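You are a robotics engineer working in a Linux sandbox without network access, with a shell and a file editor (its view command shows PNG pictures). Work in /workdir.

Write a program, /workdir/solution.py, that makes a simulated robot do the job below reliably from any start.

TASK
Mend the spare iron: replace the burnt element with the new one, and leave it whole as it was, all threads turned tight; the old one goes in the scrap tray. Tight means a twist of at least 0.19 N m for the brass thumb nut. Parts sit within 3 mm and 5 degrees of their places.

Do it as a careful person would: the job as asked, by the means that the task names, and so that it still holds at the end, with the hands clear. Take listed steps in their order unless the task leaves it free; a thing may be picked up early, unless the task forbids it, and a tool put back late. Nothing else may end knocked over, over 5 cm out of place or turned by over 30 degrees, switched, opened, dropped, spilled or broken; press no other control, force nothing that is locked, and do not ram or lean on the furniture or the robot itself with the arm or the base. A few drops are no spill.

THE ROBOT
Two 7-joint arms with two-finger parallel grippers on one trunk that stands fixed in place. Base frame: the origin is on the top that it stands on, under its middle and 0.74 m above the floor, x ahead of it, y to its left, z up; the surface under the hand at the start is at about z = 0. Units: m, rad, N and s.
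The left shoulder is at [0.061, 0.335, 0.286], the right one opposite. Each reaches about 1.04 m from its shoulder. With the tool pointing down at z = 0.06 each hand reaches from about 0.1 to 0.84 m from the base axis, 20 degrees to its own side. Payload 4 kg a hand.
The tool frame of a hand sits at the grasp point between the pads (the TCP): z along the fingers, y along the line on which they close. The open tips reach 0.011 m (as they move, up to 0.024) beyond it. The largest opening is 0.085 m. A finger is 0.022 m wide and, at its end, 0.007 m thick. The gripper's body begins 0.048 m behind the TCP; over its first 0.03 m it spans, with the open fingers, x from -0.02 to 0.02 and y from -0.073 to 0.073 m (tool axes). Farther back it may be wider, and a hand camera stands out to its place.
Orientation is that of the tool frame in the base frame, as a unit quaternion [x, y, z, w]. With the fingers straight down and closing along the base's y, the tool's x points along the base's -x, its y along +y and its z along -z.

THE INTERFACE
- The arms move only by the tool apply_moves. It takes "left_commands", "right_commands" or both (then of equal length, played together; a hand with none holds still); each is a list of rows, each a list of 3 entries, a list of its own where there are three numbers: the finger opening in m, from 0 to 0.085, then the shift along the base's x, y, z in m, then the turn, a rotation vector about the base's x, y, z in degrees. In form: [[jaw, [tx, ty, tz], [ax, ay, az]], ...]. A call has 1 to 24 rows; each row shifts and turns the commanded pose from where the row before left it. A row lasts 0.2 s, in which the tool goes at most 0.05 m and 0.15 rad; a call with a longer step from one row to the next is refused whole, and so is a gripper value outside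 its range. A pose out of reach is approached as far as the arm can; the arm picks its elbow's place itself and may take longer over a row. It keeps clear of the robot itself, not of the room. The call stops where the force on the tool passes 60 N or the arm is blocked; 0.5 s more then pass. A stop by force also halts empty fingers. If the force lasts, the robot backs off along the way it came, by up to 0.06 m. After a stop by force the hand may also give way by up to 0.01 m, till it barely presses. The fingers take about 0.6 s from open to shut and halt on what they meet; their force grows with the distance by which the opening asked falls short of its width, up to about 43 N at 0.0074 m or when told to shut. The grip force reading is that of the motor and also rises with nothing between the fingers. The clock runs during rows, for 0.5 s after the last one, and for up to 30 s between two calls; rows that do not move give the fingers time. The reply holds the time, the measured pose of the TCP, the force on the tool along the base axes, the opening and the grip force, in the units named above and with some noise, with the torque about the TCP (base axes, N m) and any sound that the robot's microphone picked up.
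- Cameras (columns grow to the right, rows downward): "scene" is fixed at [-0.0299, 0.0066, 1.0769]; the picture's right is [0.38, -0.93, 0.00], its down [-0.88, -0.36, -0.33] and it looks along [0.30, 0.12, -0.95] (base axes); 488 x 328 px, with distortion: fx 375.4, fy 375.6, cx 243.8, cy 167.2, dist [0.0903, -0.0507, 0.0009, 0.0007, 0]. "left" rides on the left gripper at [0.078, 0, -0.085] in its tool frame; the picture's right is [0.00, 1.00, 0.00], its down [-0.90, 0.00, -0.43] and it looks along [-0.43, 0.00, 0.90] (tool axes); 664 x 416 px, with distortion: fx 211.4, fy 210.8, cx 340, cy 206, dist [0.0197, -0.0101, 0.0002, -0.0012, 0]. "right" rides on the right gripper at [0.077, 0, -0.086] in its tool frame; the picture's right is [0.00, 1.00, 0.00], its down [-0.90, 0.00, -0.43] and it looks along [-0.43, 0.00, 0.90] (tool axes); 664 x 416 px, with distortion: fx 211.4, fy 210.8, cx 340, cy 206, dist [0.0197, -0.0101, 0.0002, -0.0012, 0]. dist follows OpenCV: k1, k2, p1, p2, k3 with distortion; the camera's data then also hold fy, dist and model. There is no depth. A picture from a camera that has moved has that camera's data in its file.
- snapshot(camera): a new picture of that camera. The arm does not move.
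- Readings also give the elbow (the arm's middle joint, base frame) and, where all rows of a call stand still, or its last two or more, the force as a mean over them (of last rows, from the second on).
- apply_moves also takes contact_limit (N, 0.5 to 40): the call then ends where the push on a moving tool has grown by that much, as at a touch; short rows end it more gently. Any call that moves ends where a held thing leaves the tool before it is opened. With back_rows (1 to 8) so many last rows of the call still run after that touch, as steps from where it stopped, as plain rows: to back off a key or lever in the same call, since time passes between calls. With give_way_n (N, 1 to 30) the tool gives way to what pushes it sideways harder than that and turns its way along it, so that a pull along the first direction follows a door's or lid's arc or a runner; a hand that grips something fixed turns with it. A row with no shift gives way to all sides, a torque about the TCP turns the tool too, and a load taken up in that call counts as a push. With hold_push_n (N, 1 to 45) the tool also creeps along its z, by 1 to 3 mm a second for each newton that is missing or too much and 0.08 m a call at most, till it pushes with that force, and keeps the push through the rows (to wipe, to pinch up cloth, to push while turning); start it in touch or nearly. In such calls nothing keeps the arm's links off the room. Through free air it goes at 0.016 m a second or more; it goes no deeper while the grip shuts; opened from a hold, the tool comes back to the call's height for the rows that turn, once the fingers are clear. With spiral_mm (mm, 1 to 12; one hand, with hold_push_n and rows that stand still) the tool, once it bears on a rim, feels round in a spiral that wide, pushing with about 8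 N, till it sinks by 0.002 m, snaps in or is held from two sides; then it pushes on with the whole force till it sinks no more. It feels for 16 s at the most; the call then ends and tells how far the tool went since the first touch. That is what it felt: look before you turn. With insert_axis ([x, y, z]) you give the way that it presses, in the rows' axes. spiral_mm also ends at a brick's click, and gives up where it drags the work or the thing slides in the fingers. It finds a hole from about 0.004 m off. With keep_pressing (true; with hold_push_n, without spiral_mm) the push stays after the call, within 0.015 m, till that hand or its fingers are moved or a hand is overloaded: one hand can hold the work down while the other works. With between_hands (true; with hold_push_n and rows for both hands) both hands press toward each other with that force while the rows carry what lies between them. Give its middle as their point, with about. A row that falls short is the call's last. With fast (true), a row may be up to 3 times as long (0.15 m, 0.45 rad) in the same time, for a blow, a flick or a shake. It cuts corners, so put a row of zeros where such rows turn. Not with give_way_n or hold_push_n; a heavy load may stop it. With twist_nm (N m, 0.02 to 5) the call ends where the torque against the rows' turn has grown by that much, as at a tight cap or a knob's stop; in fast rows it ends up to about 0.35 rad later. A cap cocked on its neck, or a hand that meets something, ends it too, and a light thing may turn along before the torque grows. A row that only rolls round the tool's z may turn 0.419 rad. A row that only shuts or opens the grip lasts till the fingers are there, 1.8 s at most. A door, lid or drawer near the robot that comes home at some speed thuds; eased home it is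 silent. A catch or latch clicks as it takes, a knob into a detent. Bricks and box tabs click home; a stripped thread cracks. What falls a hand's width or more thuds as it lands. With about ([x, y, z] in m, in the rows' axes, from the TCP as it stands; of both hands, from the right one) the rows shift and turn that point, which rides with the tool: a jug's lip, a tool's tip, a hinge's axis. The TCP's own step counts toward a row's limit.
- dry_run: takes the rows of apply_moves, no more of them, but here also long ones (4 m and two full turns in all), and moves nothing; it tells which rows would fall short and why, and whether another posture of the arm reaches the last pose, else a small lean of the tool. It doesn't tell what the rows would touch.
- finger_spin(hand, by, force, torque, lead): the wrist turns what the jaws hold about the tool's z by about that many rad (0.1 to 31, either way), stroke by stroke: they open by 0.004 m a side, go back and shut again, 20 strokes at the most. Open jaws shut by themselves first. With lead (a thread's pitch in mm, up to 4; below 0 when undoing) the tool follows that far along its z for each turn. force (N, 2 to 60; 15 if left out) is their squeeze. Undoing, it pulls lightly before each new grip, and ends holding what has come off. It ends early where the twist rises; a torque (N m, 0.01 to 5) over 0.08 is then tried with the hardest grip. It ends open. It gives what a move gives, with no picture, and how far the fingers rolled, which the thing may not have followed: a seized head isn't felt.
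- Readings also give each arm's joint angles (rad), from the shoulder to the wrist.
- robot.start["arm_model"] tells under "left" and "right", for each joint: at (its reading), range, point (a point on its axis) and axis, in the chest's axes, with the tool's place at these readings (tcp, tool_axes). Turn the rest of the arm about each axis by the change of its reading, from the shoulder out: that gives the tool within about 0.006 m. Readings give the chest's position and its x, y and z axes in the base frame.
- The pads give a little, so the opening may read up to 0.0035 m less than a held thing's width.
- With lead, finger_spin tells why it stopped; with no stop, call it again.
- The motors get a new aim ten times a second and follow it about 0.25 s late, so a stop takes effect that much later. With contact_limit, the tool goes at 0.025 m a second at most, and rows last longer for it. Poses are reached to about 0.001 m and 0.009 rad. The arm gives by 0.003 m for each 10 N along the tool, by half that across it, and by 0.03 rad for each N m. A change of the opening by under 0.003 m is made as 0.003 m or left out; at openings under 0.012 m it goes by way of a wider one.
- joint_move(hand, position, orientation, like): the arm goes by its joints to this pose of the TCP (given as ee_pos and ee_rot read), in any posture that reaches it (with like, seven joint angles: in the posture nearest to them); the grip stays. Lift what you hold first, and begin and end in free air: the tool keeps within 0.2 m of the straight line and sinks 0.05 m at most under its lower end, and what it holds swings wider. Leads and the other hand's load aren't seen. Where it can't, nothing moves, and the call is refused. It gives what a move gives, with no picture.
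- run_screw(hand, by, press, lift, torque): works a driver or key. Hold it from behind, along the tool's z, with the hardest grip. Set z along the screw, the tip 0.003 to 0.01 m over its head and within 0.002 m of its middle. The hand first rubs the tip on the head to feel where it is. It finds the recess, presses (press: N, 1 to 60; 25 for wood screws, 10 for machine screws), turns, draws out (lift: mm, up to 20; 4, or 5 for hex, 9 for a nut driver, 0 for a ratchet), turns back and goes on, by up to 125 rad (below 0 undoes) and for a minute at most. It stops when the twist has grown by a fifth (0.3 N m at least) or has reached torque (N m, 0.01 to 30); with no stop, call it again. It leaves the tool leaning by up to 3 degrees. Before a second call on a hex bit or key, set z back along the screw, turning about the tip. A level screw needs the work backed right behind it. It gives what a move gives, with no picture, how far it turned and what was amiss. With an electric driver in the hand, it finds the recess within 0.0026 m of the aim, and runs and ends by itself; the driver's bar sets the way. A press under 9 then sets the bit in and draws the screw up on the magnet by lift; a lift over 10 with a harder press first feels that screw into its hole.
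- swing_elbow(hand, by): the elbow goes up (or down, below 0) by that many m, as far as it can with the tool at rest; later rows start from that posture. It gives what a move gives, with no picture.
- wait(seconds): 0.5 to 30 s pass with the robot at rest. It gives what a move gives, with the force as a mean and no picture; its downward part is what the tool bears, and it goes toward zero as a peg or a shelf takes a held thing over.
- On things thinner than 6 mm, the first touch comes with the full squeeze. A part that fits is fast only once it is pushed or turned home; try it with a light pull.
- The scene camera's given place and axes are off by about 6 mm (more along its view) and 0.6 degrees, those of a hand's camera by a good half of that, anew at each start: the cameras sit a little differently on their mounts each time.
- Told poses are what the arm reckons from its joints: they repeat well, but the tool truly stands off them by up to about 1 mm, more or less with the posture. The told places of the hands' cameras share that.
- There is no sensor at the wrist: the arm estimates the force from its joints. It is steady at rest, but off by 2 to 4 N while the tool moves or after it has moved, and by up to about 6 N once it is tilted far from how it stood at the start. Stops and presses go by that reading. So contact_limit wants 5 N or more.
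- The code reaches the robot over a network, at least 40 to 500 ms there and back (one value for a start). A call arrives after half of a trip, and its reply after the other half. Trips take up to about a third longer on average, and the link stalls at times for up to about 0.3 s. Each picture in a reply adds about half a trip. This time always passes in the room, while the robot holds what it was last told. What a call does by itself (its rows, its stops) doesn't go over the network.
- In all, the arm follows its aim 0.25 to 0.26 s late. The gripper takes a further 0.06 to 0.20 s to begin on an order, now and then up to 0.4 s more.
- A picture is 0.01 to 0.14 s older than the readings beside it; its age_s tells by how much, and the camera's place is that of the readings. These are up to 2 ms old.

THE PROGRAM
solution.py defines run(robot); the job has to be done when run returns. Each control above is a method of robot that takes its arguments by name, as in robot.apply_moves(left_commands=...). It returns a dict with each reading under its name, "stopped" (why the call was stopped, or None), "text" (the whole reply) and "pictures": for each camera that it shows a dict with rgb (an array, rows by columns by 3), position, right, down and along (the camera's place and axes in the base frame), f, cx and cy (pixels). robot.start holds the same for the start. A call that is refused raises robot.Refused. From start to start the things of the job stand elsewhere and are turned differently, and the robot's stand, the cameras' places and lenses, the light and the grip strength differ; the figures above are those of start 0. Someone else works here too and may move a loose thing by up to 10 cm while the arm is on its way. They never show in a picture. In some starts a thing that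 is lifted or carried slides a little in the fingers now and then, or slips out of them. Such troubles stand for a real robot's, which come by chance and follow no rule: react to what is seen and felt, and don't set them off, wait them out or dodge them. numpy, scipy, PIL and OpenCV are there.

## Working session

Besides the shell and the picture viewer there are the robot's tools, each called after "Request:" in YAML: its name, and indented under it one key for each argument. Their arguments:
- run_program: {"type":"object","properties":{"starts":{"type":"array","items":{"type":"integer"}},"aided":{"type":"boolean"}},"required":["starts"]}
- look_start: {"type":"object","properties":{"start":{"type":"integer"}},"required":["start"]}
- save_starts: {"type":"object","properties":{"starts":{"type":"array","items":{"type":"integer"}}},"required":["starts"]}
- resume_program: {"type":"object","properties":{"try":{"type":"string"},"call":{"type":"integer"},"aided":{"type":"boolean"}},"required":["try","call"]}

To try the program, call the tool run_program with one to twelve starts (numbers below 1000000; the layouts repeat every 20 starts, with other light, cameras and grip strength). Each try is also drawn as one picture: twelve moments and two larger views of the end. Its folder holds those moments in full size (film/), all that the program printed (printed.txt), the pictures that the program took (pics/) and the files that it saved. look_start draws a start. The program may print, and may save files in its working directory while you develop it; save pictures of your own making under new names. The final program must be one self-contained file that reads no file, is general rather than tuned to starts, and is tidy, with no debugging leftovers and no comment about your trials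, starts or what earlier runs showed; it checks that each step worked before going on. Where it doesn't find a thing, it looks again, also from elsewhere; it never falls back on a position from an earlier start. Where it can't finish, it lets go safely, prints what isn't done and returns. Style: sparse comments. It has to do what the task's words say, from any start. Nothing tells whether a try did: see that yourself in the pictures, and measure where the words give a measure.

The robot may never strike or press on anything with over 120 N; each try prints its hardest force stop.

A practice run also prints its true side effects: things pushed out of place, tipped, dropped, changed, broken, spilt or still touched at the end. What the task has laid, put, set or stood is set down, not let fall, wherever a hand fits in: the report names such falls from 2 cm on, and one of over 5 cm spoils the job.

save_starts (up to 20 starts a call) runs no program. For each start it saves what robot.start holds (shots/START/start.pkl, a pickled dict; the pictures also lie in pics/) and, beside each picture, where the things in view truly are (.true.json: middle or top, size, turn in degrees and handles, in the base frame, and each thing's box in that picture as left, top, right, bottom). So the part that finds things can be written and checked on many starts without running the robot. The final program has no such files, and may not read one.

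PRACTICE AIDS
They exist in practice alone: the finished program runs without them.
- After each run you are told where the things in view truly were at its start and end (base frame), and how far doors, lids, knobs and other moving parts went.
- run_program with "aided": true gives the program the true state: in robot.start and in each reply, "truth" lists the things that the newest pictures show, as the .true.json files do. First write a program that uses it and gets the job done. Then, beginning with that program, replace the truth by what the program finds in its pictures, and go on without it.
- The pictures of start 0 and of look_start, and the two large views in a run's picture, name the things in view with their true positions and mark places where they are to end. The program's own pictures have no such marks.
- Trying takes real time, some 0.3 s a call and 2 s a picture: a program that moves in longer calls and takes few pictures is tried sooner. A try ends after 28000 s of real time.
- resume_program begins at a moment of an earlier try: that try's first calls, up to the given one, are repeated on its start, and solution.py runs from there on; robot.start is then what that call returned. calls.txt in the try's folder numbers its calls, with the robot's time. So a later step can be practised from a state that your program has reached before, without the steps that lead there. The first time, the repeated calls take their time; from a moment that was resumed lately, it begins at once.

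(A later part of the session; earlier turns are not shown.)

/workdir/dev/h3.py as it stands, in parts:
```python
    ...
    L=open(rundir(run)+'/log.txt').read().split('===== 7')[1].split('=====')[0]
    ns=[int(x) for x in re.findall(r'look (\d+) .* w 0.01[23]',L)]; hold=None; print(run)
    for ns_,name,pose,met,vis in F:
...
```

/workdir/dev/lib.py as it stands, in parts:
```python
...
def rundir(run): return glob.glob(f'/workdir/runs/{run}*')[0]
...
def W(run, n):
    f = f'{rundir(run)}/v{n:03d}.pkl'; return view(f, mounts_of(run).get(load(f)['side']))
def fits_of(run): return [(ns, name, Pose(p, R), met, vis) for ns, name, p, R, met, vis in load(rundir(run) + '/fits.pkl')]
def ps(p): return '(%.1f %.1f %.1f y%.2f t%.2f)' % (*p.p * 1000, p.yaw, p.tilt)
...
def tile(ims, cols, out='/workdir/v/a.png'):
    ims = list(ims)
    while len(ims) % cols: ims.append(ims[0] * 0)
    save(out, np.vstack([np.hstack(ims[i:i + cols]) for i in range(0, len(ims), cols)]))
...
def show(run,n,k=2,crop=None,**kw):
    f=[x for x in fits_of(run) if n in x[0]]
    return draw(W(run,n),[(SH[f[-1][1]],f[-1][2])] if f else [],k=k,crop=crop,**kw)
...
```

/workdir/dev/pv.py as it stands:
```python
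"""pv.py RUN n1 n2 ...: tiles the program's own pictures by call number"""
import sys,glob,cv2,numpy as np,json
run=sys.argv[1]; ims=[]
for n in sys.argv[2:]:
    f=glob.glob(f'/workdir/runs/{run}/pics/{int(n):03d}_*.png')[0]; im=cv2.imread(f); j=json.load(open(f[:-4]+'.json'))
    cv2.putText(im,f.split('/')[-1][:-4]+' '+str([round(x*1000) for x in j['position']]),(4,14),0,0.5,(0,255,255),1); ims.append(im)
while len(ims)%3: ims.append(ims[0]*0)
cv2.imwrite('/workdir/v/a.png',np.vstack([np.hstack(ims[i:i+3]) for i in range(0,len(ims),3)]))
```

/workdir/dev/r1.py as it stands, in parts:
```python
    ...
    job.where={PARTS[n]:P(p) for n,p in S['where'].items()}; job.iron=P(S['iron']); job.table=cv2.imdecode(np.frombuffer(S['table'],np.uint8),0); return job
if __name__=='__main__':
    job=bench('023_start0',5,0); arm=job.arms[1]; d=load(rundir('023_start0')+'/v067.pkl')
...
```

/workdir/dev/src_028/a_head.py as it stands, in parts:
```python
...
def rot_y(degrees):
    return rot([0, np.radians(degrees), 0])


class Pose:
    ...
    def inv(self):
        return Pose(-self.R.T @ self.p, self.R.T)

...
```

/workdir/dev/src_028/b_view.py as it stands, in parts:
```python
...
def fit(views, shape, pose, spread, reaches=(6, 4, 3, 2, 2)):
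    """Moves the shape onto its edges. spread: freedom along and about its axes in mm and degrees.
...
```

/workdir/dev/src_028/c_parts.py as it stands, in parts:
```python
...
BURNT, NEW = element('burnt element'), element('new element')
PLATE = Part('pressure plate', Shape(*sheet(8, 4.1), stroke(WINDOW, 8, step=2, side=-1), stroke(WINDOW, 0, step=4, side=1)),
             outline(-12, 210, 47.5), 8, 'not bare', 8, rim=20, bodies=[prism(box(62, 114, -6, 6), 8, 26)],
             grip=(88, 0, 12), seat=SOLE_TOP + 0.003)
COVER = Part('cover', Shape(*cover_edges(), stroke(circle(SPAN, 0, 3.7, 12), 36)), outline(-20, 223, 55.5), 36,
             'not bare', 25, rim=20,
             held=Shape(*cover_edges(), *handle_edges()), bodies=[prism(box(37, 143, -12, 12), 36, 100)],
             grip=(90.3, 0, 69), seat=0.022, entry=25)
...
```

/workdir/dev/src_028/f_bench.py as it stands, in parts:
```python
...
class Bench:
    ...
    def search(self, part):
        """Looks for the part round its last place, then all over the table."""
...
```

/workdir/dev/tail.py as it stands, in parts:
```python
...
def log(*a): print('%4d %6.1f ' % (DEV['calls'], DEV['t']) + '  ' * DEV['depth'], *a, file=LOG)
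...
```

```bash
cd /workdir && python dev/pv.py 028_start102 278 281 283 287 292 301 308 323 366; sed -n '270,372p' runs/028_start102/calls.txt | cut -c1-220
```

```text
270 486.9 s apply_moves
271 487.9 s apply_moves
272 489.2 s apply_moves
273 489.5 s snapshot
274 490.7 s apply_moves
275 490.9 s snapshot
276 492.0 s apply_moves
277 493.2 s apply_moves
278 494.1 s apply_moves
279 495.5 s apply_moves
280 495.8 s snapshot
281 496.9 s apply_moves
282 497.1 s snapshot
283 498.3 s apply_moves
284 499.5 s apply_moves
285 500.4 s apply_moves
286 501.8 s apply_moves
287 502.0 s snapshot
288 503.1 s apply_moves
289 503.4 s snapshot
290 504.5 s apply_moves
291 505.7 s apply_moves
292 506.6 s apply_moves
293 507.9 s apply_moves
294 508.2 s snapshot
295 509.3 s apply_moves
296 509.6 s snapshot
297 510.6 s apply_moves
298 511.8 s apply_moves
299 512.8 s apply_moves
300 514.1 s apply_moves
301 514.4 s snapshot
302 515.5 s apply_moves
303 515.7 s snapshot
304 516.9 s apply_moves
305 518.0 s apply_moves
306 519.0 s apply_moves
307 520.4 s apply_moves
308 520.6 s snapshot
309 521.7 s apply_moves
310 521.9 s snapshot
311 523.0 s apply_moves
312 524.2 s apply_moves
313 525.2 s apply_moves
314 526.7 s apply_moves
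315 526.9 s snapshot
316 528.0 s apply_moves
317 528.2 s snapshot
318 529.4 s apply_moves
319 530.6 s apply_moves
320 531.5 s apply_moves
321 532.8 s apply_moves
322 533.1 s snapshot
323 534.8 s apply_moves
324 538.1 s apply_moves
325 539.4 s apply_moves
326 539.7 s snapshot
327 540.8 s apply_moves
328 543.7 s apply_moves
329 544.6 s apply_moves
330 546.0 s apply_moves
331 547.0 s apply_moves
332 548.4 s apply_moves
333 549.7 s apply_moves
334 551.2 s apply_moves
335 551.5 s snapshot
336 552.7 s apply_moves
337 554.6 s apply_moves
338 556.0 s apply_moves
339 559.7 s apply_moves
340 560.1 s snapshot
341 561.6 s apply_moves
342 565.3 s apply_moves
343 567.1 s swing_elbow
344 568.7 s apply_moves
345 568.9 s snapshot
346 572.4 s apply_moves
347 572.6 s snapshot
348 574.4 s apply_moves
349 575.9 s apply_moves
350 577.5 s apply_moves
351 577.7 s snapshot
352 581.3 s apply_moves
353 582.5 s apply_moves
354 582.7 s snapshot
355 584.5 s apply_moves
356 584.7 s snapshot
357 586.0 s apply_moves
358 586.2 s snapshot
359 587.7 s apply_moves
360 588.0 s snapshot
361 589.0 s apply_moves
362 590.4 s apply_moves
363 590.6 s snapshot
364 591.0 s snapshot
365 592.1 s apply_moves
366 592.3 s snapshot
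367 593.4 s apply_moves
368 594.8 s apply_moves
369 595.0 s snapshot
370 596.5 s apply_moves
371 596.7 s snapshot
372 597.8 s apply_moves
```

View /workdir/v/a.png

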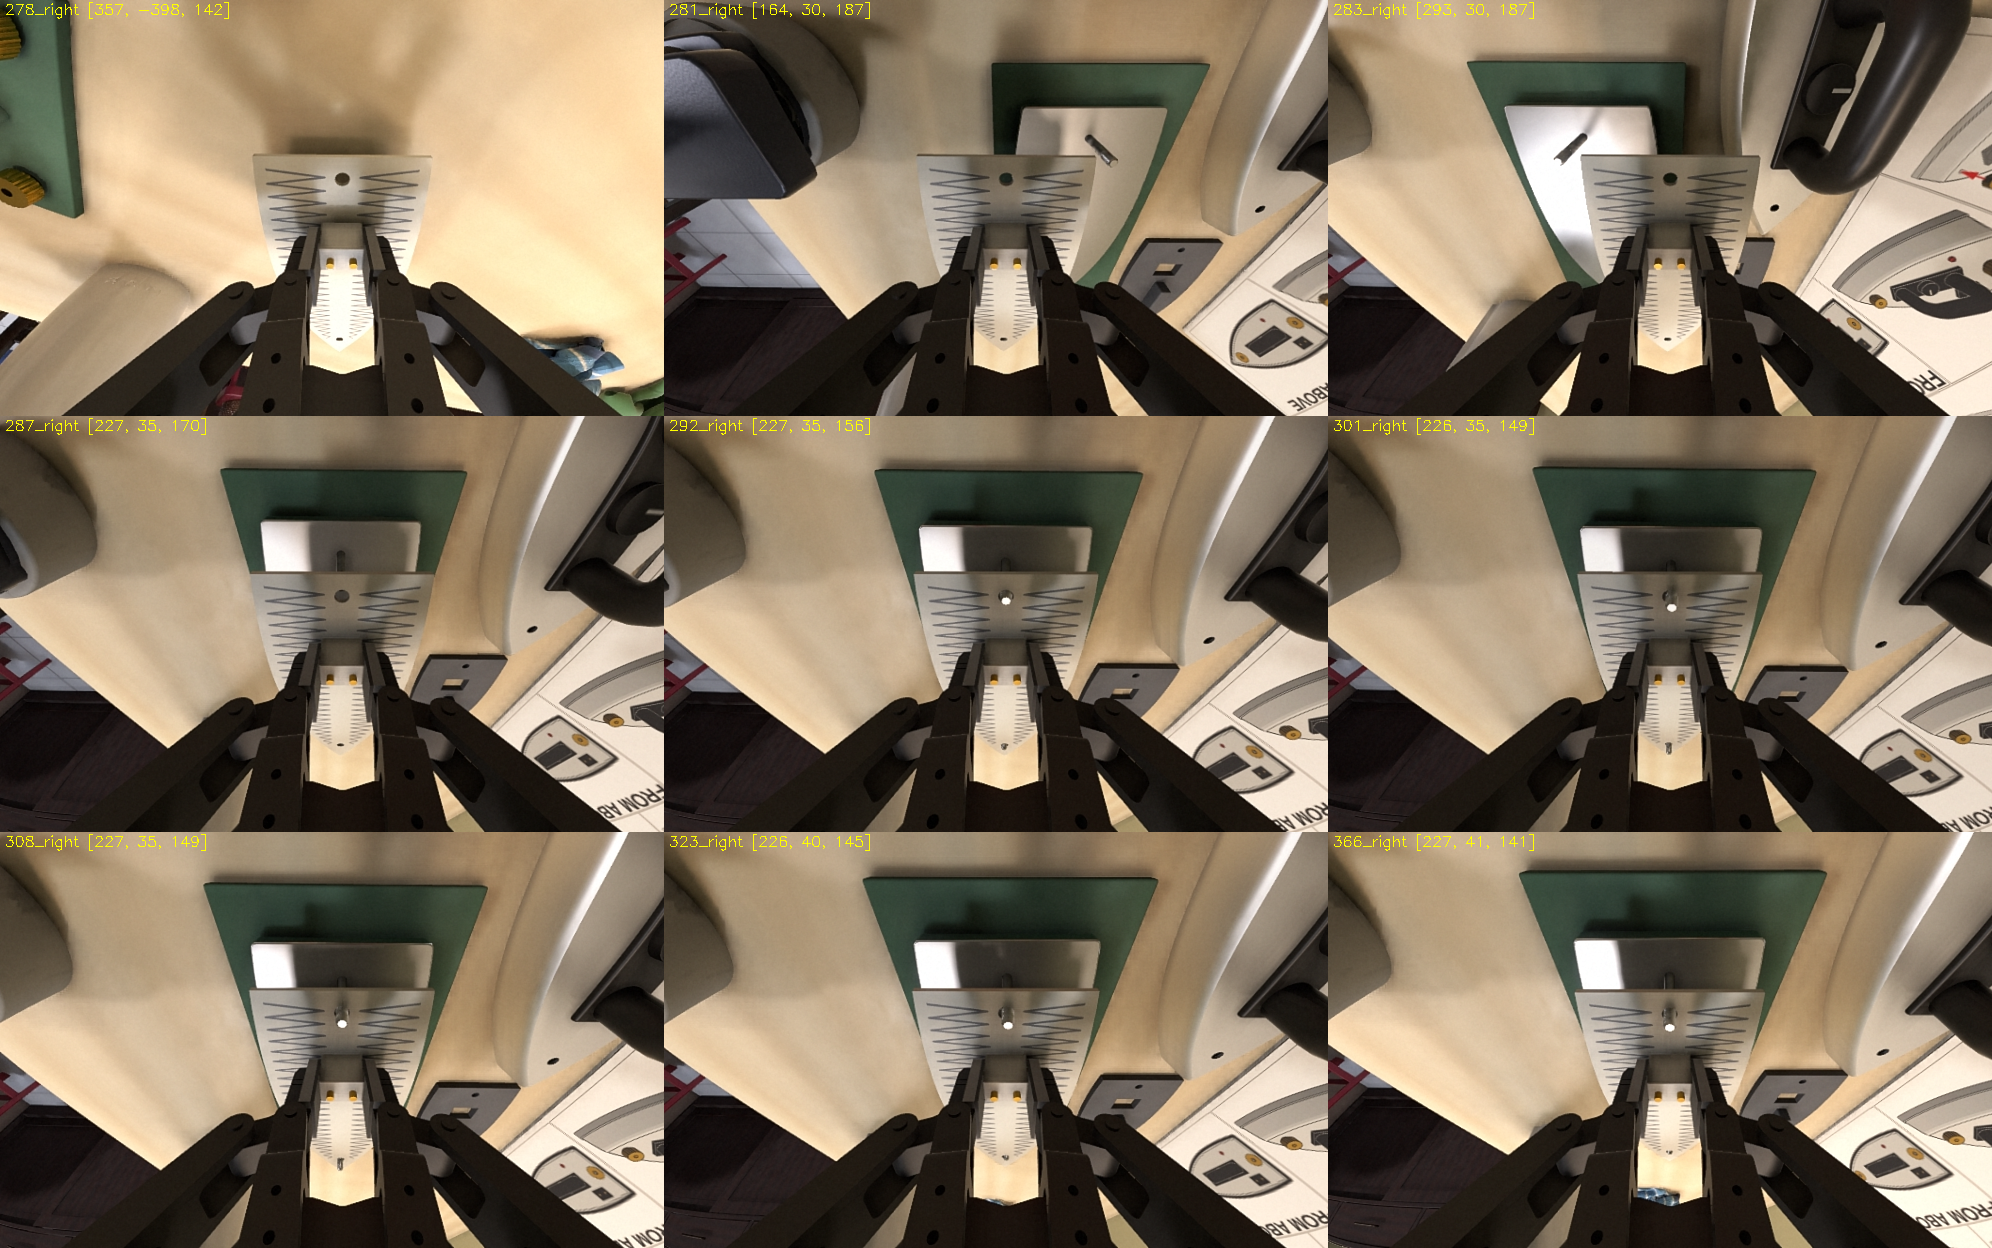

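```bash
cd /workdir && ls runs/028_start102 runs/029_start102 | head -40; grep -n "===== 6" -A75 runs/029_start102/log.txt | cut -c1-200 | head -110
```

```text
runs/028_start102:
calls.txt
film
film.png
pics
printed.txt
solution.py

runs/029_start102:
calls.txt
film
film.png
fits.pkl
log.txt
pics
printed.txt
solution.py
state1.pkl
state10.pkl
state2.pkl
state3.pkl
state4.pkl
state5.pkl
state6.pkl
state7.pkl
state8.pkl
state9.pkl
state99.pkl
v001.pkl
v002.pkl
v003.pkl
v004.pkl
v005.pkl
v006.pkl
v007.pkl
v008.pkl
v009.pkl
v010.pkl
v011.pkl
v012.pkl
287: 231  442.4  ===== 6 fit the new element
288- 231  442.4  plan new element [(228.7 -27.0 20.2 y-89.89 t0.00)] [0 180] range(-20, 31, 5) -> [right (33.9 0.0 30.5 y-0.00 t170.00) (228.7 -27.0 20.2 y-89.89 t0.00) True]
289- 231  442.4  take right new element (33.9 0.0 30.5 y-0.00 t170.00)
290- 234  450.9    go (287.4 -441.7 80.2 y-148.26 t170.00) err (-0.1 -0.0 -1.1 a0.2) F [-1. -0. -0.]
291- 235  450.9    look 57 right (287.3 -441.7 79.1 y-148.18 t169.83) w 0.0459 F [-0.6 -0.3 -0.2]
292- 235  450.9    settle [v57] new element (308.6 -427.8 0.2 y-148.48 t0.02) d [-0.1 -0.6 -0.2] [-0.01  0.01 -0.22] met 0.97 vis 0.77
293- 236  454.6    feel right (279.7 -445.6 30.7 y-148.48 t170.00) -> 0.0000
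294- 237  454.6    look 58 right (279.8 -445.5 30.4 y-148.29 t169.94) w 0.0459 F [-0.5 -0.5  0.6]
295- 237  454.6    settle [v58] new element (308.4 -428.0 -0.0 y-148.48 t0.02) d [ 0.2  0.  -0.2] [-0.02  0.01 -0.01] met 0.95 vis 0.68
296- 238  456.3  lift right
297- 239  457.9    feel right (279.7 -445.5 45.7 y-148.44 t169.99) 20 -> 0.0000
298- 241  459.4    look 59 right (279.3 -445.0 70.6 y-148.29 t170.05) w 0.0240 F [-0.5 -0.2 -1.4]
299- 241  459.4    settle [v59] new element (308.3 -428.1 40.0 y-148.61 t0.15) d [ 0.4  0.8 -0.1] [-0.02  0.   -0.33] met 0.93 vis 0.59
300- 241  459.4  sight_iron right
301- 241  459.4    route right 0.116 0 of 1 rows 12 cost 0.000
302- 243  465.1    go (163.1 -60.6 115.6 y-89.56 t170.00) err (0.7 -1.2 0.7 a0.3) F [-3. -0.  0.]
303- 244  465.1    look 60 right (163.8 -61.8 116.3 y-89.73 t170.10) w 0.0240 F [-2.9 -0.1  0. ]
304- 245  467.7    go (293.1 -60.4 115.6 y-89.56 t170.00) err (-1.1 0.8 -0.4 a0.1) F [-1. -0.  1.]
305- 246  467.7    look 61 right (292.0 -59.6 115.2 y-89.60 t170.02) w 0.0240 F [-0.9 -0.1  1.1]
306- 247  470.0    go (228.1 -60.5 115.6 y-89.56 t170.00) err (0.6 0.6 0.3 a0.2) F [ 0.  1. -2.]
307- 247  470.0    settle [v60 v61] sole (226.7 -30.4 20.3 y-90.23 t0.03) d [ 3.4 -2.   0.1] [-0.   -0.03 -0.34] met 1.00 vis 0.32
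308- 247  470.0  get_past right (226.7 -30.4 67.0 y-90.23 t0.00) 0.0012
309- 248  470.0    look 62 right (228.7 -59.9 115.9 y-89.76 t170.02) w 0.0240 F [ 0.1  1.2 -1.5]
310- 248  470.0    settle [v62] new element (229.0 -26.7 85.4 y-90.02 t0.15) d [ 0.3 -0.3  0.1] [-0.02  0.01  0.07] met 0.93 vis 0.57
311- 249  471.7    go (226.2 -63.6 103.5 y-89.97 t169.98) err (0.6 -0.0 -0.3 a0.3) F [-2.  0. -2.]
312- 250  471.7    look 63 right (226.8 -63.6 103.2 y-89.76 t170.02) w 0.0240 F [-2.2  0.1 -2.2]
313- 250  471.7    settle [v63] new element (227.2 -30.3 73.3 y-90.03 t0.19) d [-0.1  0.1  0.6] [-0.03  0.03 -0.01] met 0.91 vis 0.51
314- 251  473.1    go (226.1 -63.7 100.0 y-89.96 t169.95) err (0.6 0.1 0.4 a0.3) F [-3.  0. -2.]
315- 252  474.4    feel right (226.1 -63.7 90.0 y-89.96 t169.95) 6 -> 0.0000
316- 253  474.4    look 64 right (226.5 -64.1 89.2 y-89.77 t169.86) w 0.0240 F [-1.8 -1.  -2.6]
317- 253  474.4    settle [v64] new element (226.7 -30.3 59.1 y-90.01 t0.21) d [-0.6 -0.1 -0. ] [-0.02  0.17  0.02] met 0.88 vis 0.49
318- 253  474.4  get_past right (226.7 -30.4 53.0 y-90.23 t0.00) 0.0007
319- 254  474.4    look 65 right (226.5 -64.1 89.2 y-89.77 t169.86) w 0.0240 F [-1.8 -1.  -2.6]
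320- 254  474.4    settle [v65] new element (226.9 -29.5 61.3 y-90.03 t2.10) d [-0.7  0.2  2.2] [-0.01  2.02 -0.01] met 0.75 vis 0.47
321- 255  476.3    go (226.1 -63.9 88.1 y-89.96 t167.77) err (0.2 0.7 0.5 a0.2) F [ 1.  1. -2.]
322- 256  476.3    look 66 right (226.3 -63.2 88.6 y-90.07 t167.91) w 0.0240 F [ 0.9  0.8 -1.6]
323- 256  476.3    settle [v66] new element (227.2 -29.2 59.3 y-90.10 t0.82) d [-0.4  0.2 -0.3] [0.01 0.68 0.24] met 0.74 vis 0.49
324- 257  477.9    go (225.8 -64.0 85.8 y-90.20 t167.09) err (0.2 1.2 0.7 a0.2) F [-0.  3. -1.]
325- 258  479.0      !! apply_moves {'contact_limit': 6} stopped in row 2 (right hand): the force on the tool changed by as much as was asked; the commanded pose now lies on the row's line, as far alo
326- 260  481.3      !! apply_moves {'contact_limit': 6} stopped in row 3 (right hand): the force on the tool changed by as much as was asked; the commanded pose now lies on the row's line, as far alo
327- 260  481.3    feel right (225.8 -64.0 75.8 y-90.20 t167.09) 6 -> 0.0093
328- 261  481.3    look 67 right (225.7 -63.0 85.0 y-90.07 t167.09) w 0.0240 F [ 0.3  2.8 -0.1]
329- 261  481.3    settle [v67] new element (226.3 -29.8 55.0 y-90.02 t0.05) d [ 0.4 -0.3 -0.2] [0.   0.05 0.08] met 0.75 vis 0.50
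330- 262  482.7    go (226.0 -63.6 89.0 y-90.28 t167.04) err (-0.0 0.5 -0.4 a0.4) F [-0.  5. -2.]
331- 263  482.7    look 68 right (226.0 -63.1 88.6 y-89.91 t167.09) w 0.0240 F [-0.5  5.  -2.4]
332- 263  482.7    settle [v68] new element (226.7 -28.9 60.1 y-90.16 t0.69) d [-1.   0.2  1.5] [-0.01  0.65 -0.3 ] met 0.71 vis 0.48
333- 263  482.7    settle [v68] new element (226.7 -29.9 58.8 y-90.07 t0.33) d [-0.   0.2  7.1] [-0.    0.28 -0.21] met 0.72 vis 0.49
334- 263  482.7    settle [v68] new element (226.8 -41.0 44.8 y-89.95 t0.10) d [11.1  0.3  0.2] [-0.    0.05 -0.09] met 0.47 vis 0.56
335- 263  482.7    settle [v68] new element (225.9 -39.6 42.1 y-89.92 t1.34) d [ 9.7 -0.5  4.5] [ 0.    1.29 -0.06] met 0.38 vis 0.52
336- 263  482.7    settle [v68] new element (226.6 -28.5 60.7 y-90.04 t0.76) d [-1.4  0.2 -4.9] [ 0.    0.71 -0.18] met 0.72 vis 0.48
337- 264  485.1    go (226.0 -64.2 84.9 y-89.98 t166.39) err (0.6 1.5 0.5 a0.6) F [-2.  6. -0.]
338- 265  486.3      !! apply_moves {'contact_limit': 6} stopped in row 2 (right hand): the force on the tool changed by as much as was asked; the commanded pose now lies on the row's line, as far alo
339- 267  488.5      !! apply_moves {'contact_limit': 6} stopped in row 3 (right hand): the force on the tool changed by as much as was asked; the commanded pose now lies on the row's line, as far alo
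340- 267  488.5    feel right (226.0 -64.2 74.9 y-89.98 t166.39) 6 -> 0.0105
341- 268  488.5    look 69 right (226.3 -63.0 85.3 y-90.29 t166.43) w 0.0240 F [-1.2  2.9  0.3]
342- 268  488.5    settle [v69] new element (227.1 -30.0 55.5 y-90.32 t0.23) d [ 0.8 -0.2 -0.9] [ 0.   -0.16  0.22] met 0.77 vis 0.50
343- 269  489.9    go (226.7 -63.5 88.7 y-90.20 t166.55) err (-0.3 0.4 -1.2 a0.3) F [-1.  4. -4.]
344- 270  489.9    look 70 right (226.4 -63.1 87.5 y-90.30 t166.35) w 0.0240 F [-1.4  4.5 -3.7]
345- 270  489.9    settle [v70] new element (227.3 -29.7 58.2 y-90.40 t0.11) d [-0.4  0.   0.5] [-0.01  0.24 -0.08] met 0.74 vis 0.49
346- 271  491.3    go (226.7 -63.8 85.4 y-90.13 t166.32) err (-0.0 0.7 0.3 a0.2) F [ 0.  4. -1.]
347- 272  492.5      !! apply_moves {'contact_limit': 6} stopped in row 2 (right hand): the force on the tool changed by as much as was asked; the commanded pose now lies on the row's line, as far alo
348- 274  494.8      !! apply_moves {'contact_limit': 6} stopped in row 3 (right hand): the force on the tool changed by as much as was asked; the commanded pose now lies on the row's line, as far alo
349- 274  494.8    feel right (226.7 -63.8 75.4 y-90.13 t166.32) 6 -> 0.0097
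350- 275  494.8    look 71 right (226.7 -63.2 85.1 y-90.33 t166.11) w 0.0240 F [-1.1  3.8 -2.6]
351- 275  494.8    settle [v71] new element (227.4 -30.2 55.2 y-90.25 t0.20) d [ 0.3 -0.  -0.5] [0.01 0.06 0.18] met 0.73 vis 0.50
352- 276  496.2    go (225.3 -63.4 88.9 y-90.31 t166.26) err (0.1 -0.1 -0.4 a0.2) F [ 1.  5. -4.]
353- 277  496.2    look 72 right (225.4 -63.5 88.5 y-90.16 t166.19) w 0.0240 F [ 0.8  5.1 -4.3]
354- 277  496.2    settle [v72] new element (226.3 -30.3 59.2 y-90.26 t0.26) d [-0.2  0.3  0.6] [-0.01  0.31 -0.18] met 0.71 vis 0.49
355- 277  496.2    settle [v72] new element (226.3 -30.5 58.9 y-90.17 t0.21) d [-0.   0.3  7.3] [-0.01  0.26 -0.09] met 0.72 vis 0.49
356- 277  496.2    settle [v72] new element (226.0 -39.4 44.1 y-90.24 t0.18) d [ 8.9 -0.  -0.5] [-0.    0.23 -0.16] met 0.42 vis 0.56
357- 277  496.2    settle [v72] new element (225.1 -41.0 41.9 y-89.96 t0.31) d [10.5 -0.9  4.3] [-0.   -0.24  0.12] met 0.49 vis 0.55
358- 277  496.2    settle [v72] new element (226.3 -34.7 63.7 y-90.26 t0.19) d [ 4.2  0.3 -1.9] [-0.01 -0.11 -0.18] met 0.71 vis 0.49
359- 278  498.4    go (225.1 -63.5 85.5 y-90.13 t165.95) err (0.1 0.4 0.8 a0.2) F [ 1.  3. -0.]
360- 279  499.6      !! apply_moves {'contact_limit': 6} stopped in row 2 (right hand): the force on the tool changed by as much as was asked; the commanded pose now lies on the row's line, as far alo
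361- 281  501.9      !! apply_moves {'contact_limit': 6} stopped in row 3 (right hand): the force on the tool changed by as much as was asked; the commanded pose now lies on the row's line, as far alo
362- 281  501.9    feel right (225.1 -63.5 75.5 y-90.13 t165.95) 6 -> 0.0096
```

```bash
cd /workdir && grep -n "===== 6" -A260 runs/029_start102/log.txt | cut -c1-170 | grep -v "!!" | sed -n '75,200p' | grep -E "settle|feel|TROUBLE|=====|release" | head -60
cat > dev/t1.py <<'E'
from lib import *
run='029_start102'
tile([show(run,n,k=5,crop=(240,130,440,370)) for n in (64,65,67,71)],4)
E
cd dev && python t1.py
```

```text
371- 288  508.1    feel right (226.1 -64.1 75.2 y-90.17 t165.54) 6 -> 0.0093
373- 289  508.1    settle [v75] new element (227.4 -30.8 55.5 y-90.71 t0.77) d [ 0.1 -0.1 -0.1] [-0.01  0.35  0.  ] met 0.74 vis 0.49
376- 291  509.6    settle [v76] new element (226.5 -30.5 59.2 y-90.09 t0.26) d [-0.3 -0.1  0.2] [-0.01  0.05  0.14] met 0.73 vis 0.49
378- 293  512.3    feel right (226.3 -62.7 75.3 y-90.31 t165.14) 6 -> 0.0000
380- 294  512.3    settle [v77] new element (226.7 -31.2 44.8 y-90.12 t0.60) d [ 0.9  0.5 -1. ] [-0.01 -0.27 -0.02] met 0.80 vis 0.54
381- 295  514.9  feel right (225.8 -61.9 49.4 y-90.29 t165.41) 12 -> 0.0000
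382- 295  514.9  release right
384- 298  518.3  settle [v78] new element (227.0 -31.0 20.6 y-90.24 t0.08) d [0.6 0.3 0.4] [-0.02 -0.07 -0.01] met 0.95 vis 0.74
394- 298  518.3  ===== 7 fit the pressure plate
399- 302  525.4    settle [v79] pressure plate (374.9 -163.1 -0.1 y-89.65 t0.03) d [ 1.4  1.6 -0.2] [-0.    0.03 -0.07] met 0.96 vis 0.68
400- 303  529.2    feel right (375.5 -251.1 35.9 y-89.65 t180.00) -> 0.0000
402- 304  529.2    settle [v80] pressure plate (374.8 -163.1 -0.4 y-89.64 t0.03) d [ 0.  -0.2 -0.3] [ 0.02 -0.03  0.02] met 0.90 vis 0.66
404- 306  532.5    feel right (375.5 -251.1 50.8 y-89.66 t179.95) 20 -> 0.0000
406- 308  534.0    settle [v81] pressure plate (375.5 -163.4 41.0 y-89.62 t0.05) d [0.  0.4 0.9] [0.01 0.38 0.05] met 0.91 vis 0.59
410- 309  536.2  TROUBLE the pressure plate slipped
419- 319  564.6      settle [v82 v83 v84] pressure plate (352.2 -136.2 -1.7 y-91.06 t0.30) d [ 0.  0. -0.] [-0. -0. -0.] met 0.93 vis 0.70
426- 324  575.4    settle [v85] pressure plate (352.7 -137.0 0.3 y-91.04 t0.03) d [0.8 0.5 1.5] [ 0.01 -0.03  0.02] met 0.95 vis 0.67
427- 325  579.1    feel left (351.1 -225.0 36.3 y-91.04 t180.00) -> 0.0000
429- 326  579.1    settle [v86] pressure plate (351.9 -135.8 -0.0 y-91.03 t0.01) d [-1.1 -0.8 -0.3] [0.01 0.   0.01] met 0.90 vis 0.67
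431- 328  582.4    feel left (350.9 -225.0 51.2 y-91.06 t179.98) 20 -> 0.0000
433- 330  583.9    settle [v87] pressure plate (351.5 -136.1 39.6 y-90.95 t0.16) d [-0.8 -1.  -0.5] [0.   0.03 0.18] met 0.91 vis 0.59
442- 337  595.1    settle [v88 v89] sole (225.0 -30.1 20.8 y-89.97 t0.06) d [-0.3 -1.8  0.6] [0.01 0.06 0.26] met 0.95 vis 0.42
445- 338  595.1    settle [v90] pressure plate (226.7 -29.7 84.7 y-90.30 t0.22) d [-0.1 -0.5  0. ] [ 0.    0.11 -0.08] met 0.87 vis 0.47
448- 340  597.1    settle [v91] pressure plate (225.6 -29.7 72.4 y-90.28 t0.17) d [ 0.2 -0.1  0.3] [ 0.   -0.1   0.03] met 0.81 vis 0.41
450- 342  599.8    feel left (226.4 -118.8 96.2 y-90.10 t179.97) 6 -> 0.0000
452- 343  599.8    settle [v92] pressure plate (225.5 -29.6 61.1 y-90.25 t0.46) d [-0.4 -0.   0.9] [0.   0.39 0.03] met 0.72 vis 0.47
455- 344  599.8    settle [v93] pressure plate (225.6 -29.7 60.4 y-90.31 t0.32) d [ 0.   0.1 -0.7] [-0.   -0.16 -0.06] met 0.76 vis 0.47
458- 346  601.6    settle [v94] pressure plate (224.8 -30.2 57.8 y-89.85 t0.44) d [ 0.4  0.4 -0.3] [ 0.   -0.19 -0.11] met 0.82 vis 0.49
460- 348  604.4    feel left (226.2 -118.7 82.4 y-89.96 t179.92) 6 -> 0.0000
462- 349  604.4    settle [v95] pressure plate (224.9 -29.2 46.0 y-89.88 t0.18) d [-0.8  0.1 -0.1] [ 0.   -0.07  0.13] met 0.71 vis 0.55
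463- 349  604.4    settle [v95] pressure plate (224.7 -29.1 46.1 y-89.93 t1.26) d [-0.9 -0.   7.1] [0.   1.17 0.09] met 0.54 vis 0.55
464- 349  604.4    settle [v95] pressure plate (219.9 -26.6 31.8 y-89.80 t2.13) d [-3.4 -4.9 -0.3] [-0.   -2.2   0.21] met 0.43 vis 0.58
465- 349  604.4    settle [v95] pressure plate (224.7 -32.0 24.0 y-89.79 t0.71) d [ 2.  -0.1 -1.1] [-0.   -0.76  0.22] met 0.26 vis 0.61
466- 349  604.4    settle [v95] pressure plate (228.4 -29.4 55.8 y-90.08 t2.11) d [-0.6  3.6  2.7] [ 0.    2.02 -0.07] met 0.54 vis 0.47
467- 350  607.3  feel left (225.8 -119.5 58.5 y-90.09 t179.98) 12 -> 0.0000
468- 350  607.3  release left
470- 353  610.2  settle [v96] pressure plate (224.6 -30.3 23.8 y-89.88 t0.02) d [ 0.2 -0.4  0.6] [0.   0.02 0.09] met 0.85 vis 0.66
479- 353  610.2  ===== 8 fit the cover
484- 357  615.1    settle [v97] cover (383.4 98.8 0.4 y-89.67 t0.03) d [-1.  -0.   0.2] [-0.    0.03  0.06] met 0.92 vis 0.71
485- 358  618.8    feel left (384.0 8.6 93.3 y-89.67 t180.00) -> 0.0000
487- 359  618.8    settle [v98] cover (383.3 99.2 0.3 y-89.64 t0.01) d [-0.4 -0.1 -0. ] [0.   0.01 0.03] met 0.92 vis 0.63
489- 361  622.3    feel left (383.9 8.5 108.3 y-89.67 t179.98) 20 -> 0.0000
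491- 363  623.9    settle [v99] cover held (382.1 98.5 40.6 y-89.64 t0.13) d [-0.2 -1.2 -0.1] [-0.05  0.08  0.2 ] met 0.89 vis 0.70
499- 369  631.5    settle [v100 v101] sole (224.9 -29.9 20.9 y-89.97 t0.02) d [-0.2 -0.   0.7] [0.   0.02 0.  ] met 1.00 vis 0.37
```

View /workdir/v/a.png

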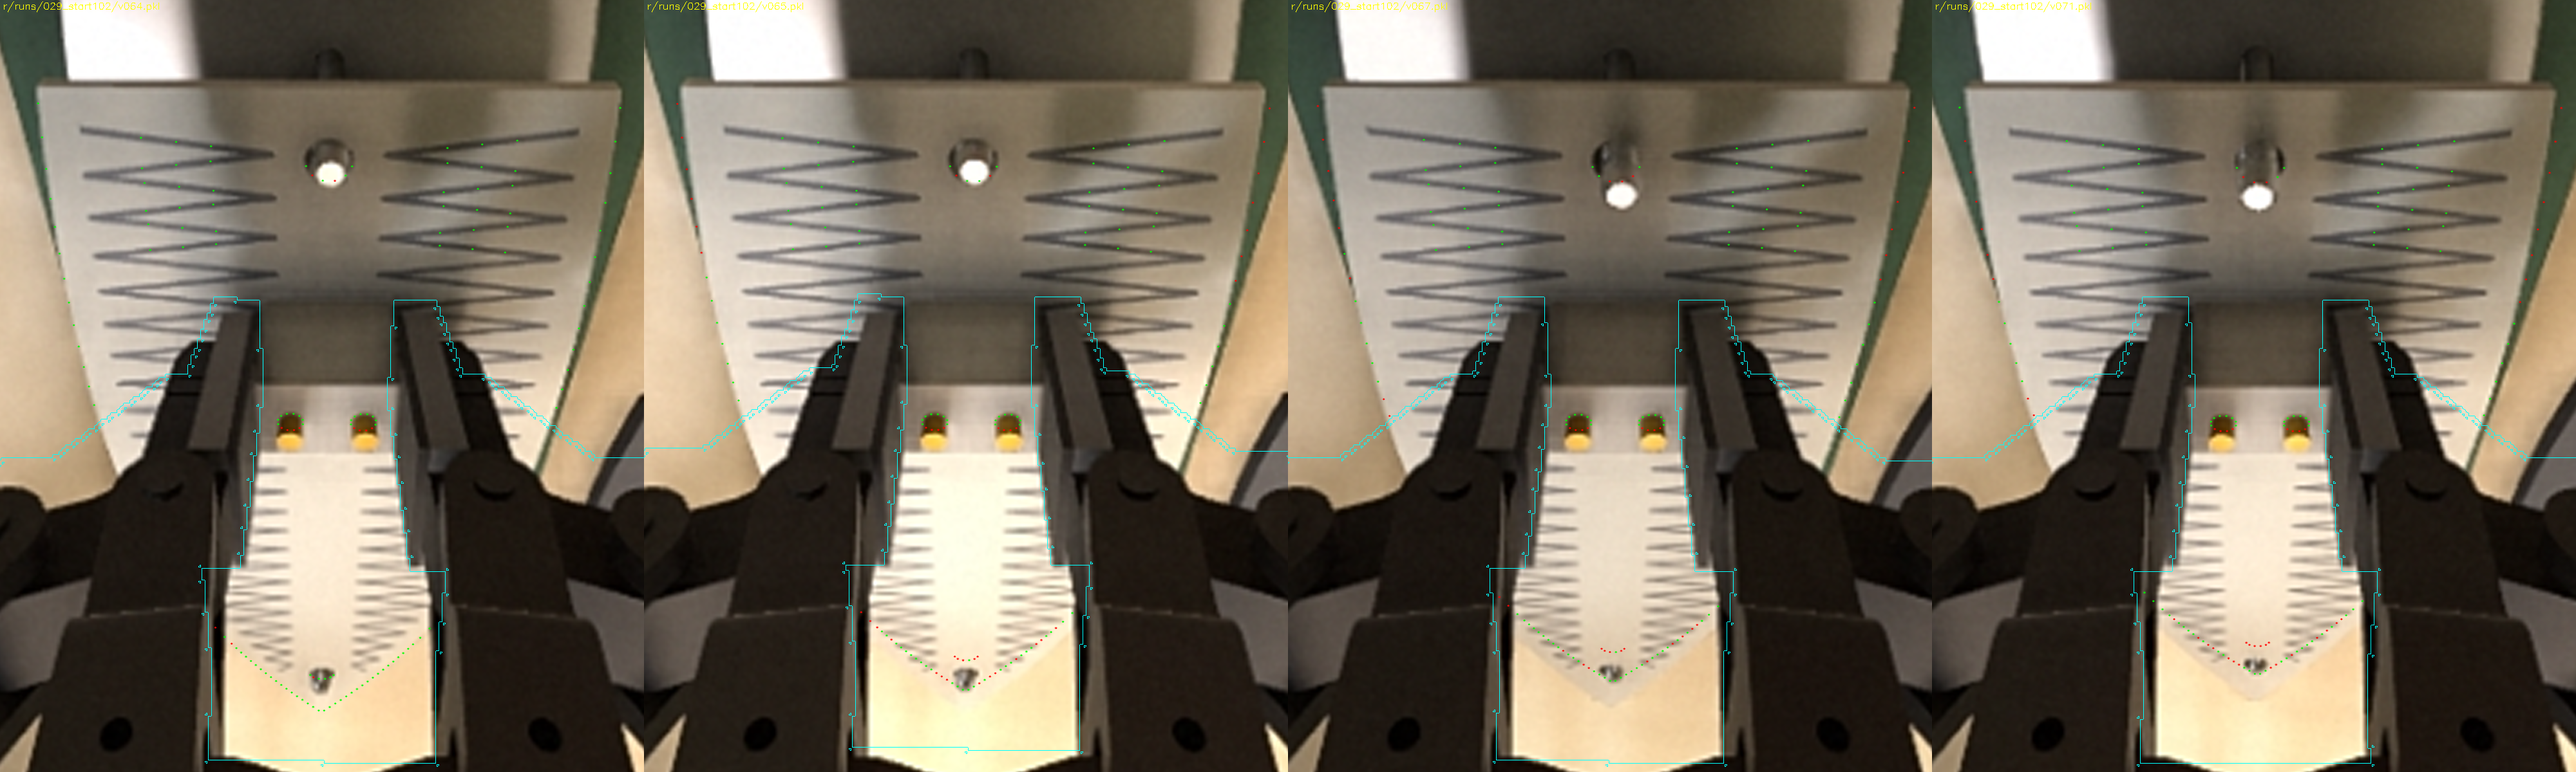

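```bash
cd /workdir/dev && cat > h1.py <<'E'
import re,glob,sys,collections
for f in sorted(glob.glob('/workdir/runs/%s_*/log.txt'%sys.argv[1])):
    L=open(f).read().split('\n'); out=[]; step=None
    for l in L:
        m=re.search(r'===== (\d+)',l)
        if m: step=int(m[1])
        if 'get_past' in l: out.append([step,0])
        if re.search(r'feel .* 6 ->',l) and step in (6,7,8) and out: out[-1][1]+=1
    print(f.split('/')[3], ' '.join('%d:%d'%tuple(o) if o[1]>1 else '.' for o in out))
E
python h1.py "02[5679]"
cat > t1.py <<'E'
from lib import *
run='029_start102'
F={tuple(f[0]):f for f in fits_of(run)}
good=F[(64,)][2]; v=W(run,64); hold=v.tool.inv()@good
for n in range(62,78):
    v=W(run,n); t=[t for t in v.truth if 'new' in t['name'] and 'foot_top_z' in t]
    r=[]
    for d in (-4,-3,-2,-1,0,1,2):
        start=v.tool@hold@Pose([0.037,0,0.012],rot_y(d))@Pose([-0.037,0,-0.012])
        p,met,vis=fit([v],NEW.held,start,(3,2,2,.1,3,1),(3,2,2))
        r.append('%.1f:%.2f'%(np.degrees(np.arcsin(p.R[2,0])),met))
    print(n, t and (t[0]['tilt'],t[0]['centre']), ' '.join(r))
E
python t1.py
```

```text
025_start1 . . . . . .
025_start12 . . . . . .
025_start13 . 6:3 . . . .
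025_start14 . . . . . .
025_start16 . . . 7:2 . .
025_start17 . . . . . .
025_start18 . . . . . .
025_start3 . . . . . .
025_start4 . 6:3 . . 8:2 .
025_start5 . . . . 8:2 .
025_start6 . 6:3 . . . .
025_start8 
026_start0 
026_start10 . 6:6 . . . .
026_start11 . . . . . .
026_start13 . . . . . .
026_start15 
026_start19 
026_start2 . . . . . .
026_start3 
026_start5 . . . . . .
026_start7 . 6:2 . . . .
026_start8 
026_start9 . 6:2 . . . .
027_start20 . . . 7:2 . .
027_start21 . . . . 8:3 .
027_start23 
027_start24 . 6:2 . . . .
027_start26 . . . . . .
027_start28 . 6:4 . . . .
027_start32 . . . . . .
027_start34 . . . . . .
027_start36 . . . . . .
027_start37 . . . .
027_start38 . . . . . .
027_start39 . . . 7:3 . .
029_start102 . 6:6 . . . .
029_start103 . . . . . .
029_start105 . 6:4 . . . .
029_start108 6:5 . . 7:2 . .
029_start110 . . . 7:2 . .
62 (0, [0.229, -0.125, 0.097]) 2.8:0.63 2.8:0.61 1.1:0.64 -0.1:0.93 -0.1:0.93 -1.2:0.75 -2.3:0.70
63 (0, [0.227, -0.129, 0.085]) 2.8:0.63 2.8:0.63 0.6:0.68 -0.1:0.91 -0.1:0.91 -1.5:0.72 -2.6:0.73
64 (0, [0.226, -0.129, 0.071]) 3.2:0.57 1.8:0.60 1.1:0.63 -0.0:0.91 -0.0:0.91 -1.4:0.74 -2.0:0.72
65 (0, [0.226, -0.129, 0.072]) 2.2:0.60 1.8:0.58 1.0:0.66 -0.1:0.87 -0.1:0.86 -1.7:0.74 -2.2:0.71
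66 (2, [0.226, -0.129, 0.072]) 4.7:0.63 4.7:0.59 3.8:0.62 2.0:0.91 2.0:0.91 0.9:0.73 -0.1:0.69
67 (2, [0.226, -0.129, 0.069]) 5.3:0.65 5.2:0.62 4.5:0.61 2.5:0.91 2.5:0.92 2.5:0.92 0.3:0.70
68 (2, [0.226, -0.129, 0.073]) 5.4:0.61 5.1:0.59 3.8:0.63 2.4:0.88 2.4:0.88 2.4:0.88 0.4:0.68
69 (3, [0.226, -0.129, 0.07]) 7.4:0.58 5.7:0.59 4.9:0.60 2.9:0.84 2.8:0.86 2.8:0.85 0.8:0.65
70 (3, [0.226, -0.129, 0.073]) 6.6:0.56 5.8:0.60 4.5:0.61 2.9:0.87 2.9:0.88 2.9:0.88 0.9:0.71
71 (3, [0.226, -0.129, 0.07]) 6.4:0.54 5.8:0.59 5.8:0.60 3.2:0.68 2.7:0.84 2.7:0.86 1.7:0.71
72 (3, [0.225, -0.13, 0.073]) 6.7:0.52 5.8:0.60 5.2:0.60 4.0:0.58 2.5:0.88 2.6:0.88 1.6:0.72
73 (3, [0.225, -0.13, 0.07]) 7.3:0.52 5.9:0.59 5.9:0.59 4.4:0.61 2.8:0.86 2.7:0.86 2.7:0.86
74 (3, [0.225, -0.13, 0.073]) 7.5:0.49 5.8:0.57 5.8:0.57 4.1:0.59 2.7:0.87 2.7:0.88 2.7:0.89
75 (2, [0.226, -0.13, 0.069]) 6.9:0.48 5.3:0.57 5.3:0.61 4.4:0.57 2.8:0.65 2.0:0.86 2.0:0.86
76 (3, [0.226, -0.13, 0.074]) 8.3:0.49 6.5:0.55 6.4:0.59 5.7:0.57 3.6:0.69 3.1:0.88 3.1:0.88
77 (3, [0.226, -0.13, 0.061]) 7.3:0.52 6.5:0.57 6.4:0.58 5.3:0.61 3.9:0.68 3.2:0.84 3.2:0.85
```

```bash
cd /workdir/dev && cat > h2.py <<'E'
"""held fits in get_past: old result against a pitch multi-start and the truth"""
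from lib import *
import re
KEY={'new element':'new','pressure plate':'plate','cover':'cover'}
def views_of(run,steps):
    L=open(rundir(run)+'/log.txt').read().split('\n'); step=None; on=False; out=[]
    for l in L:
        m=re.search(r'===== (\d+)',l)
        if m: step=int(m[1]); on=False
        if 'get_past' in l: on=True
        if 'release' in l or 'TROUBLE' in l: on=False
        m=re.search(r'look (\d+)',l)
        if m and on and step in steps: out.append((step,int(m[1])))
    return out
if __name__=='__main__':
  for spec in sys.argv[1:]:
    run,step=spec.split(':'); run=run.replace('_','_start')+'/'; F=fits_of(run); print(spec)
    for step,n in views_of(run,[int(step)]):
        part={6:NEW,7:PLATE,8:COVER}[step]
        fs=[f for f in F if f[0]==[n]]; best=fs[0]
        for f in fs: 
            if f[3]>best[3]+0.03: best=f
        v=W(run,n); t=[t for t in v.truth if KEY[part.name] in t['name'] and 'foot_top_z' in t]
        res=best[2:]
        for d in (-1.3,1.3,-2.6,2.6,-4,4):
            start=best[2]@Pose(part.grip,rot_y(d))@Pose(-part.grip)
            o=fit([v],part.held,start,(3,2,2,3 if part is COVER else .1,3,1),(3,2,2))
            if o[1]>res[1]+0.03: res=o
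        print('  ',n,t and (t[0]['tilt'],t[0]['centre']),ps(best[2]),'%.2f'%best[3], '' if res[0] is best[2] else '=> '+ps(res[0])+' %.2f'%res[1])
E
python h2.py 025_13:6 025_4:6 025_6:6 026_10:6 027_28:6 029_105:6 029_108:6 027_39:7 027_21:8
```

```text
Traceback (most recent call last):
  File "/workdir/dev/h2.py", line 17, in <module>
    run,step=spec.split(':'); run=run.replace('_','_start')+'/'; F=fits_of(run); print(spec)
                                                                   ~~~~~~~^^^^^
  File "/workdir/dev/lib.py", line 17, in fits_of
    def fits_of(run): return [(ns, name, Pose(p, R), met, vis) for ns, name, p, R, met, vis in load(rundir(run) + '/fits.pkl')]
                                                                                               ~~~~^^^^^^^^^^^^^^^^^^^^^^^^^^^
  File "/workdir/dev/tools.py", line 20, in load
    def load(f): return pickle.load(open(f, 'rb'))
                                    ~~~~^^^^^^^^^
NotADirectoryError: [Errno 20] Not a directory: '/workdir/runs/025_start13/v040.pkl/fits.pkl'
```

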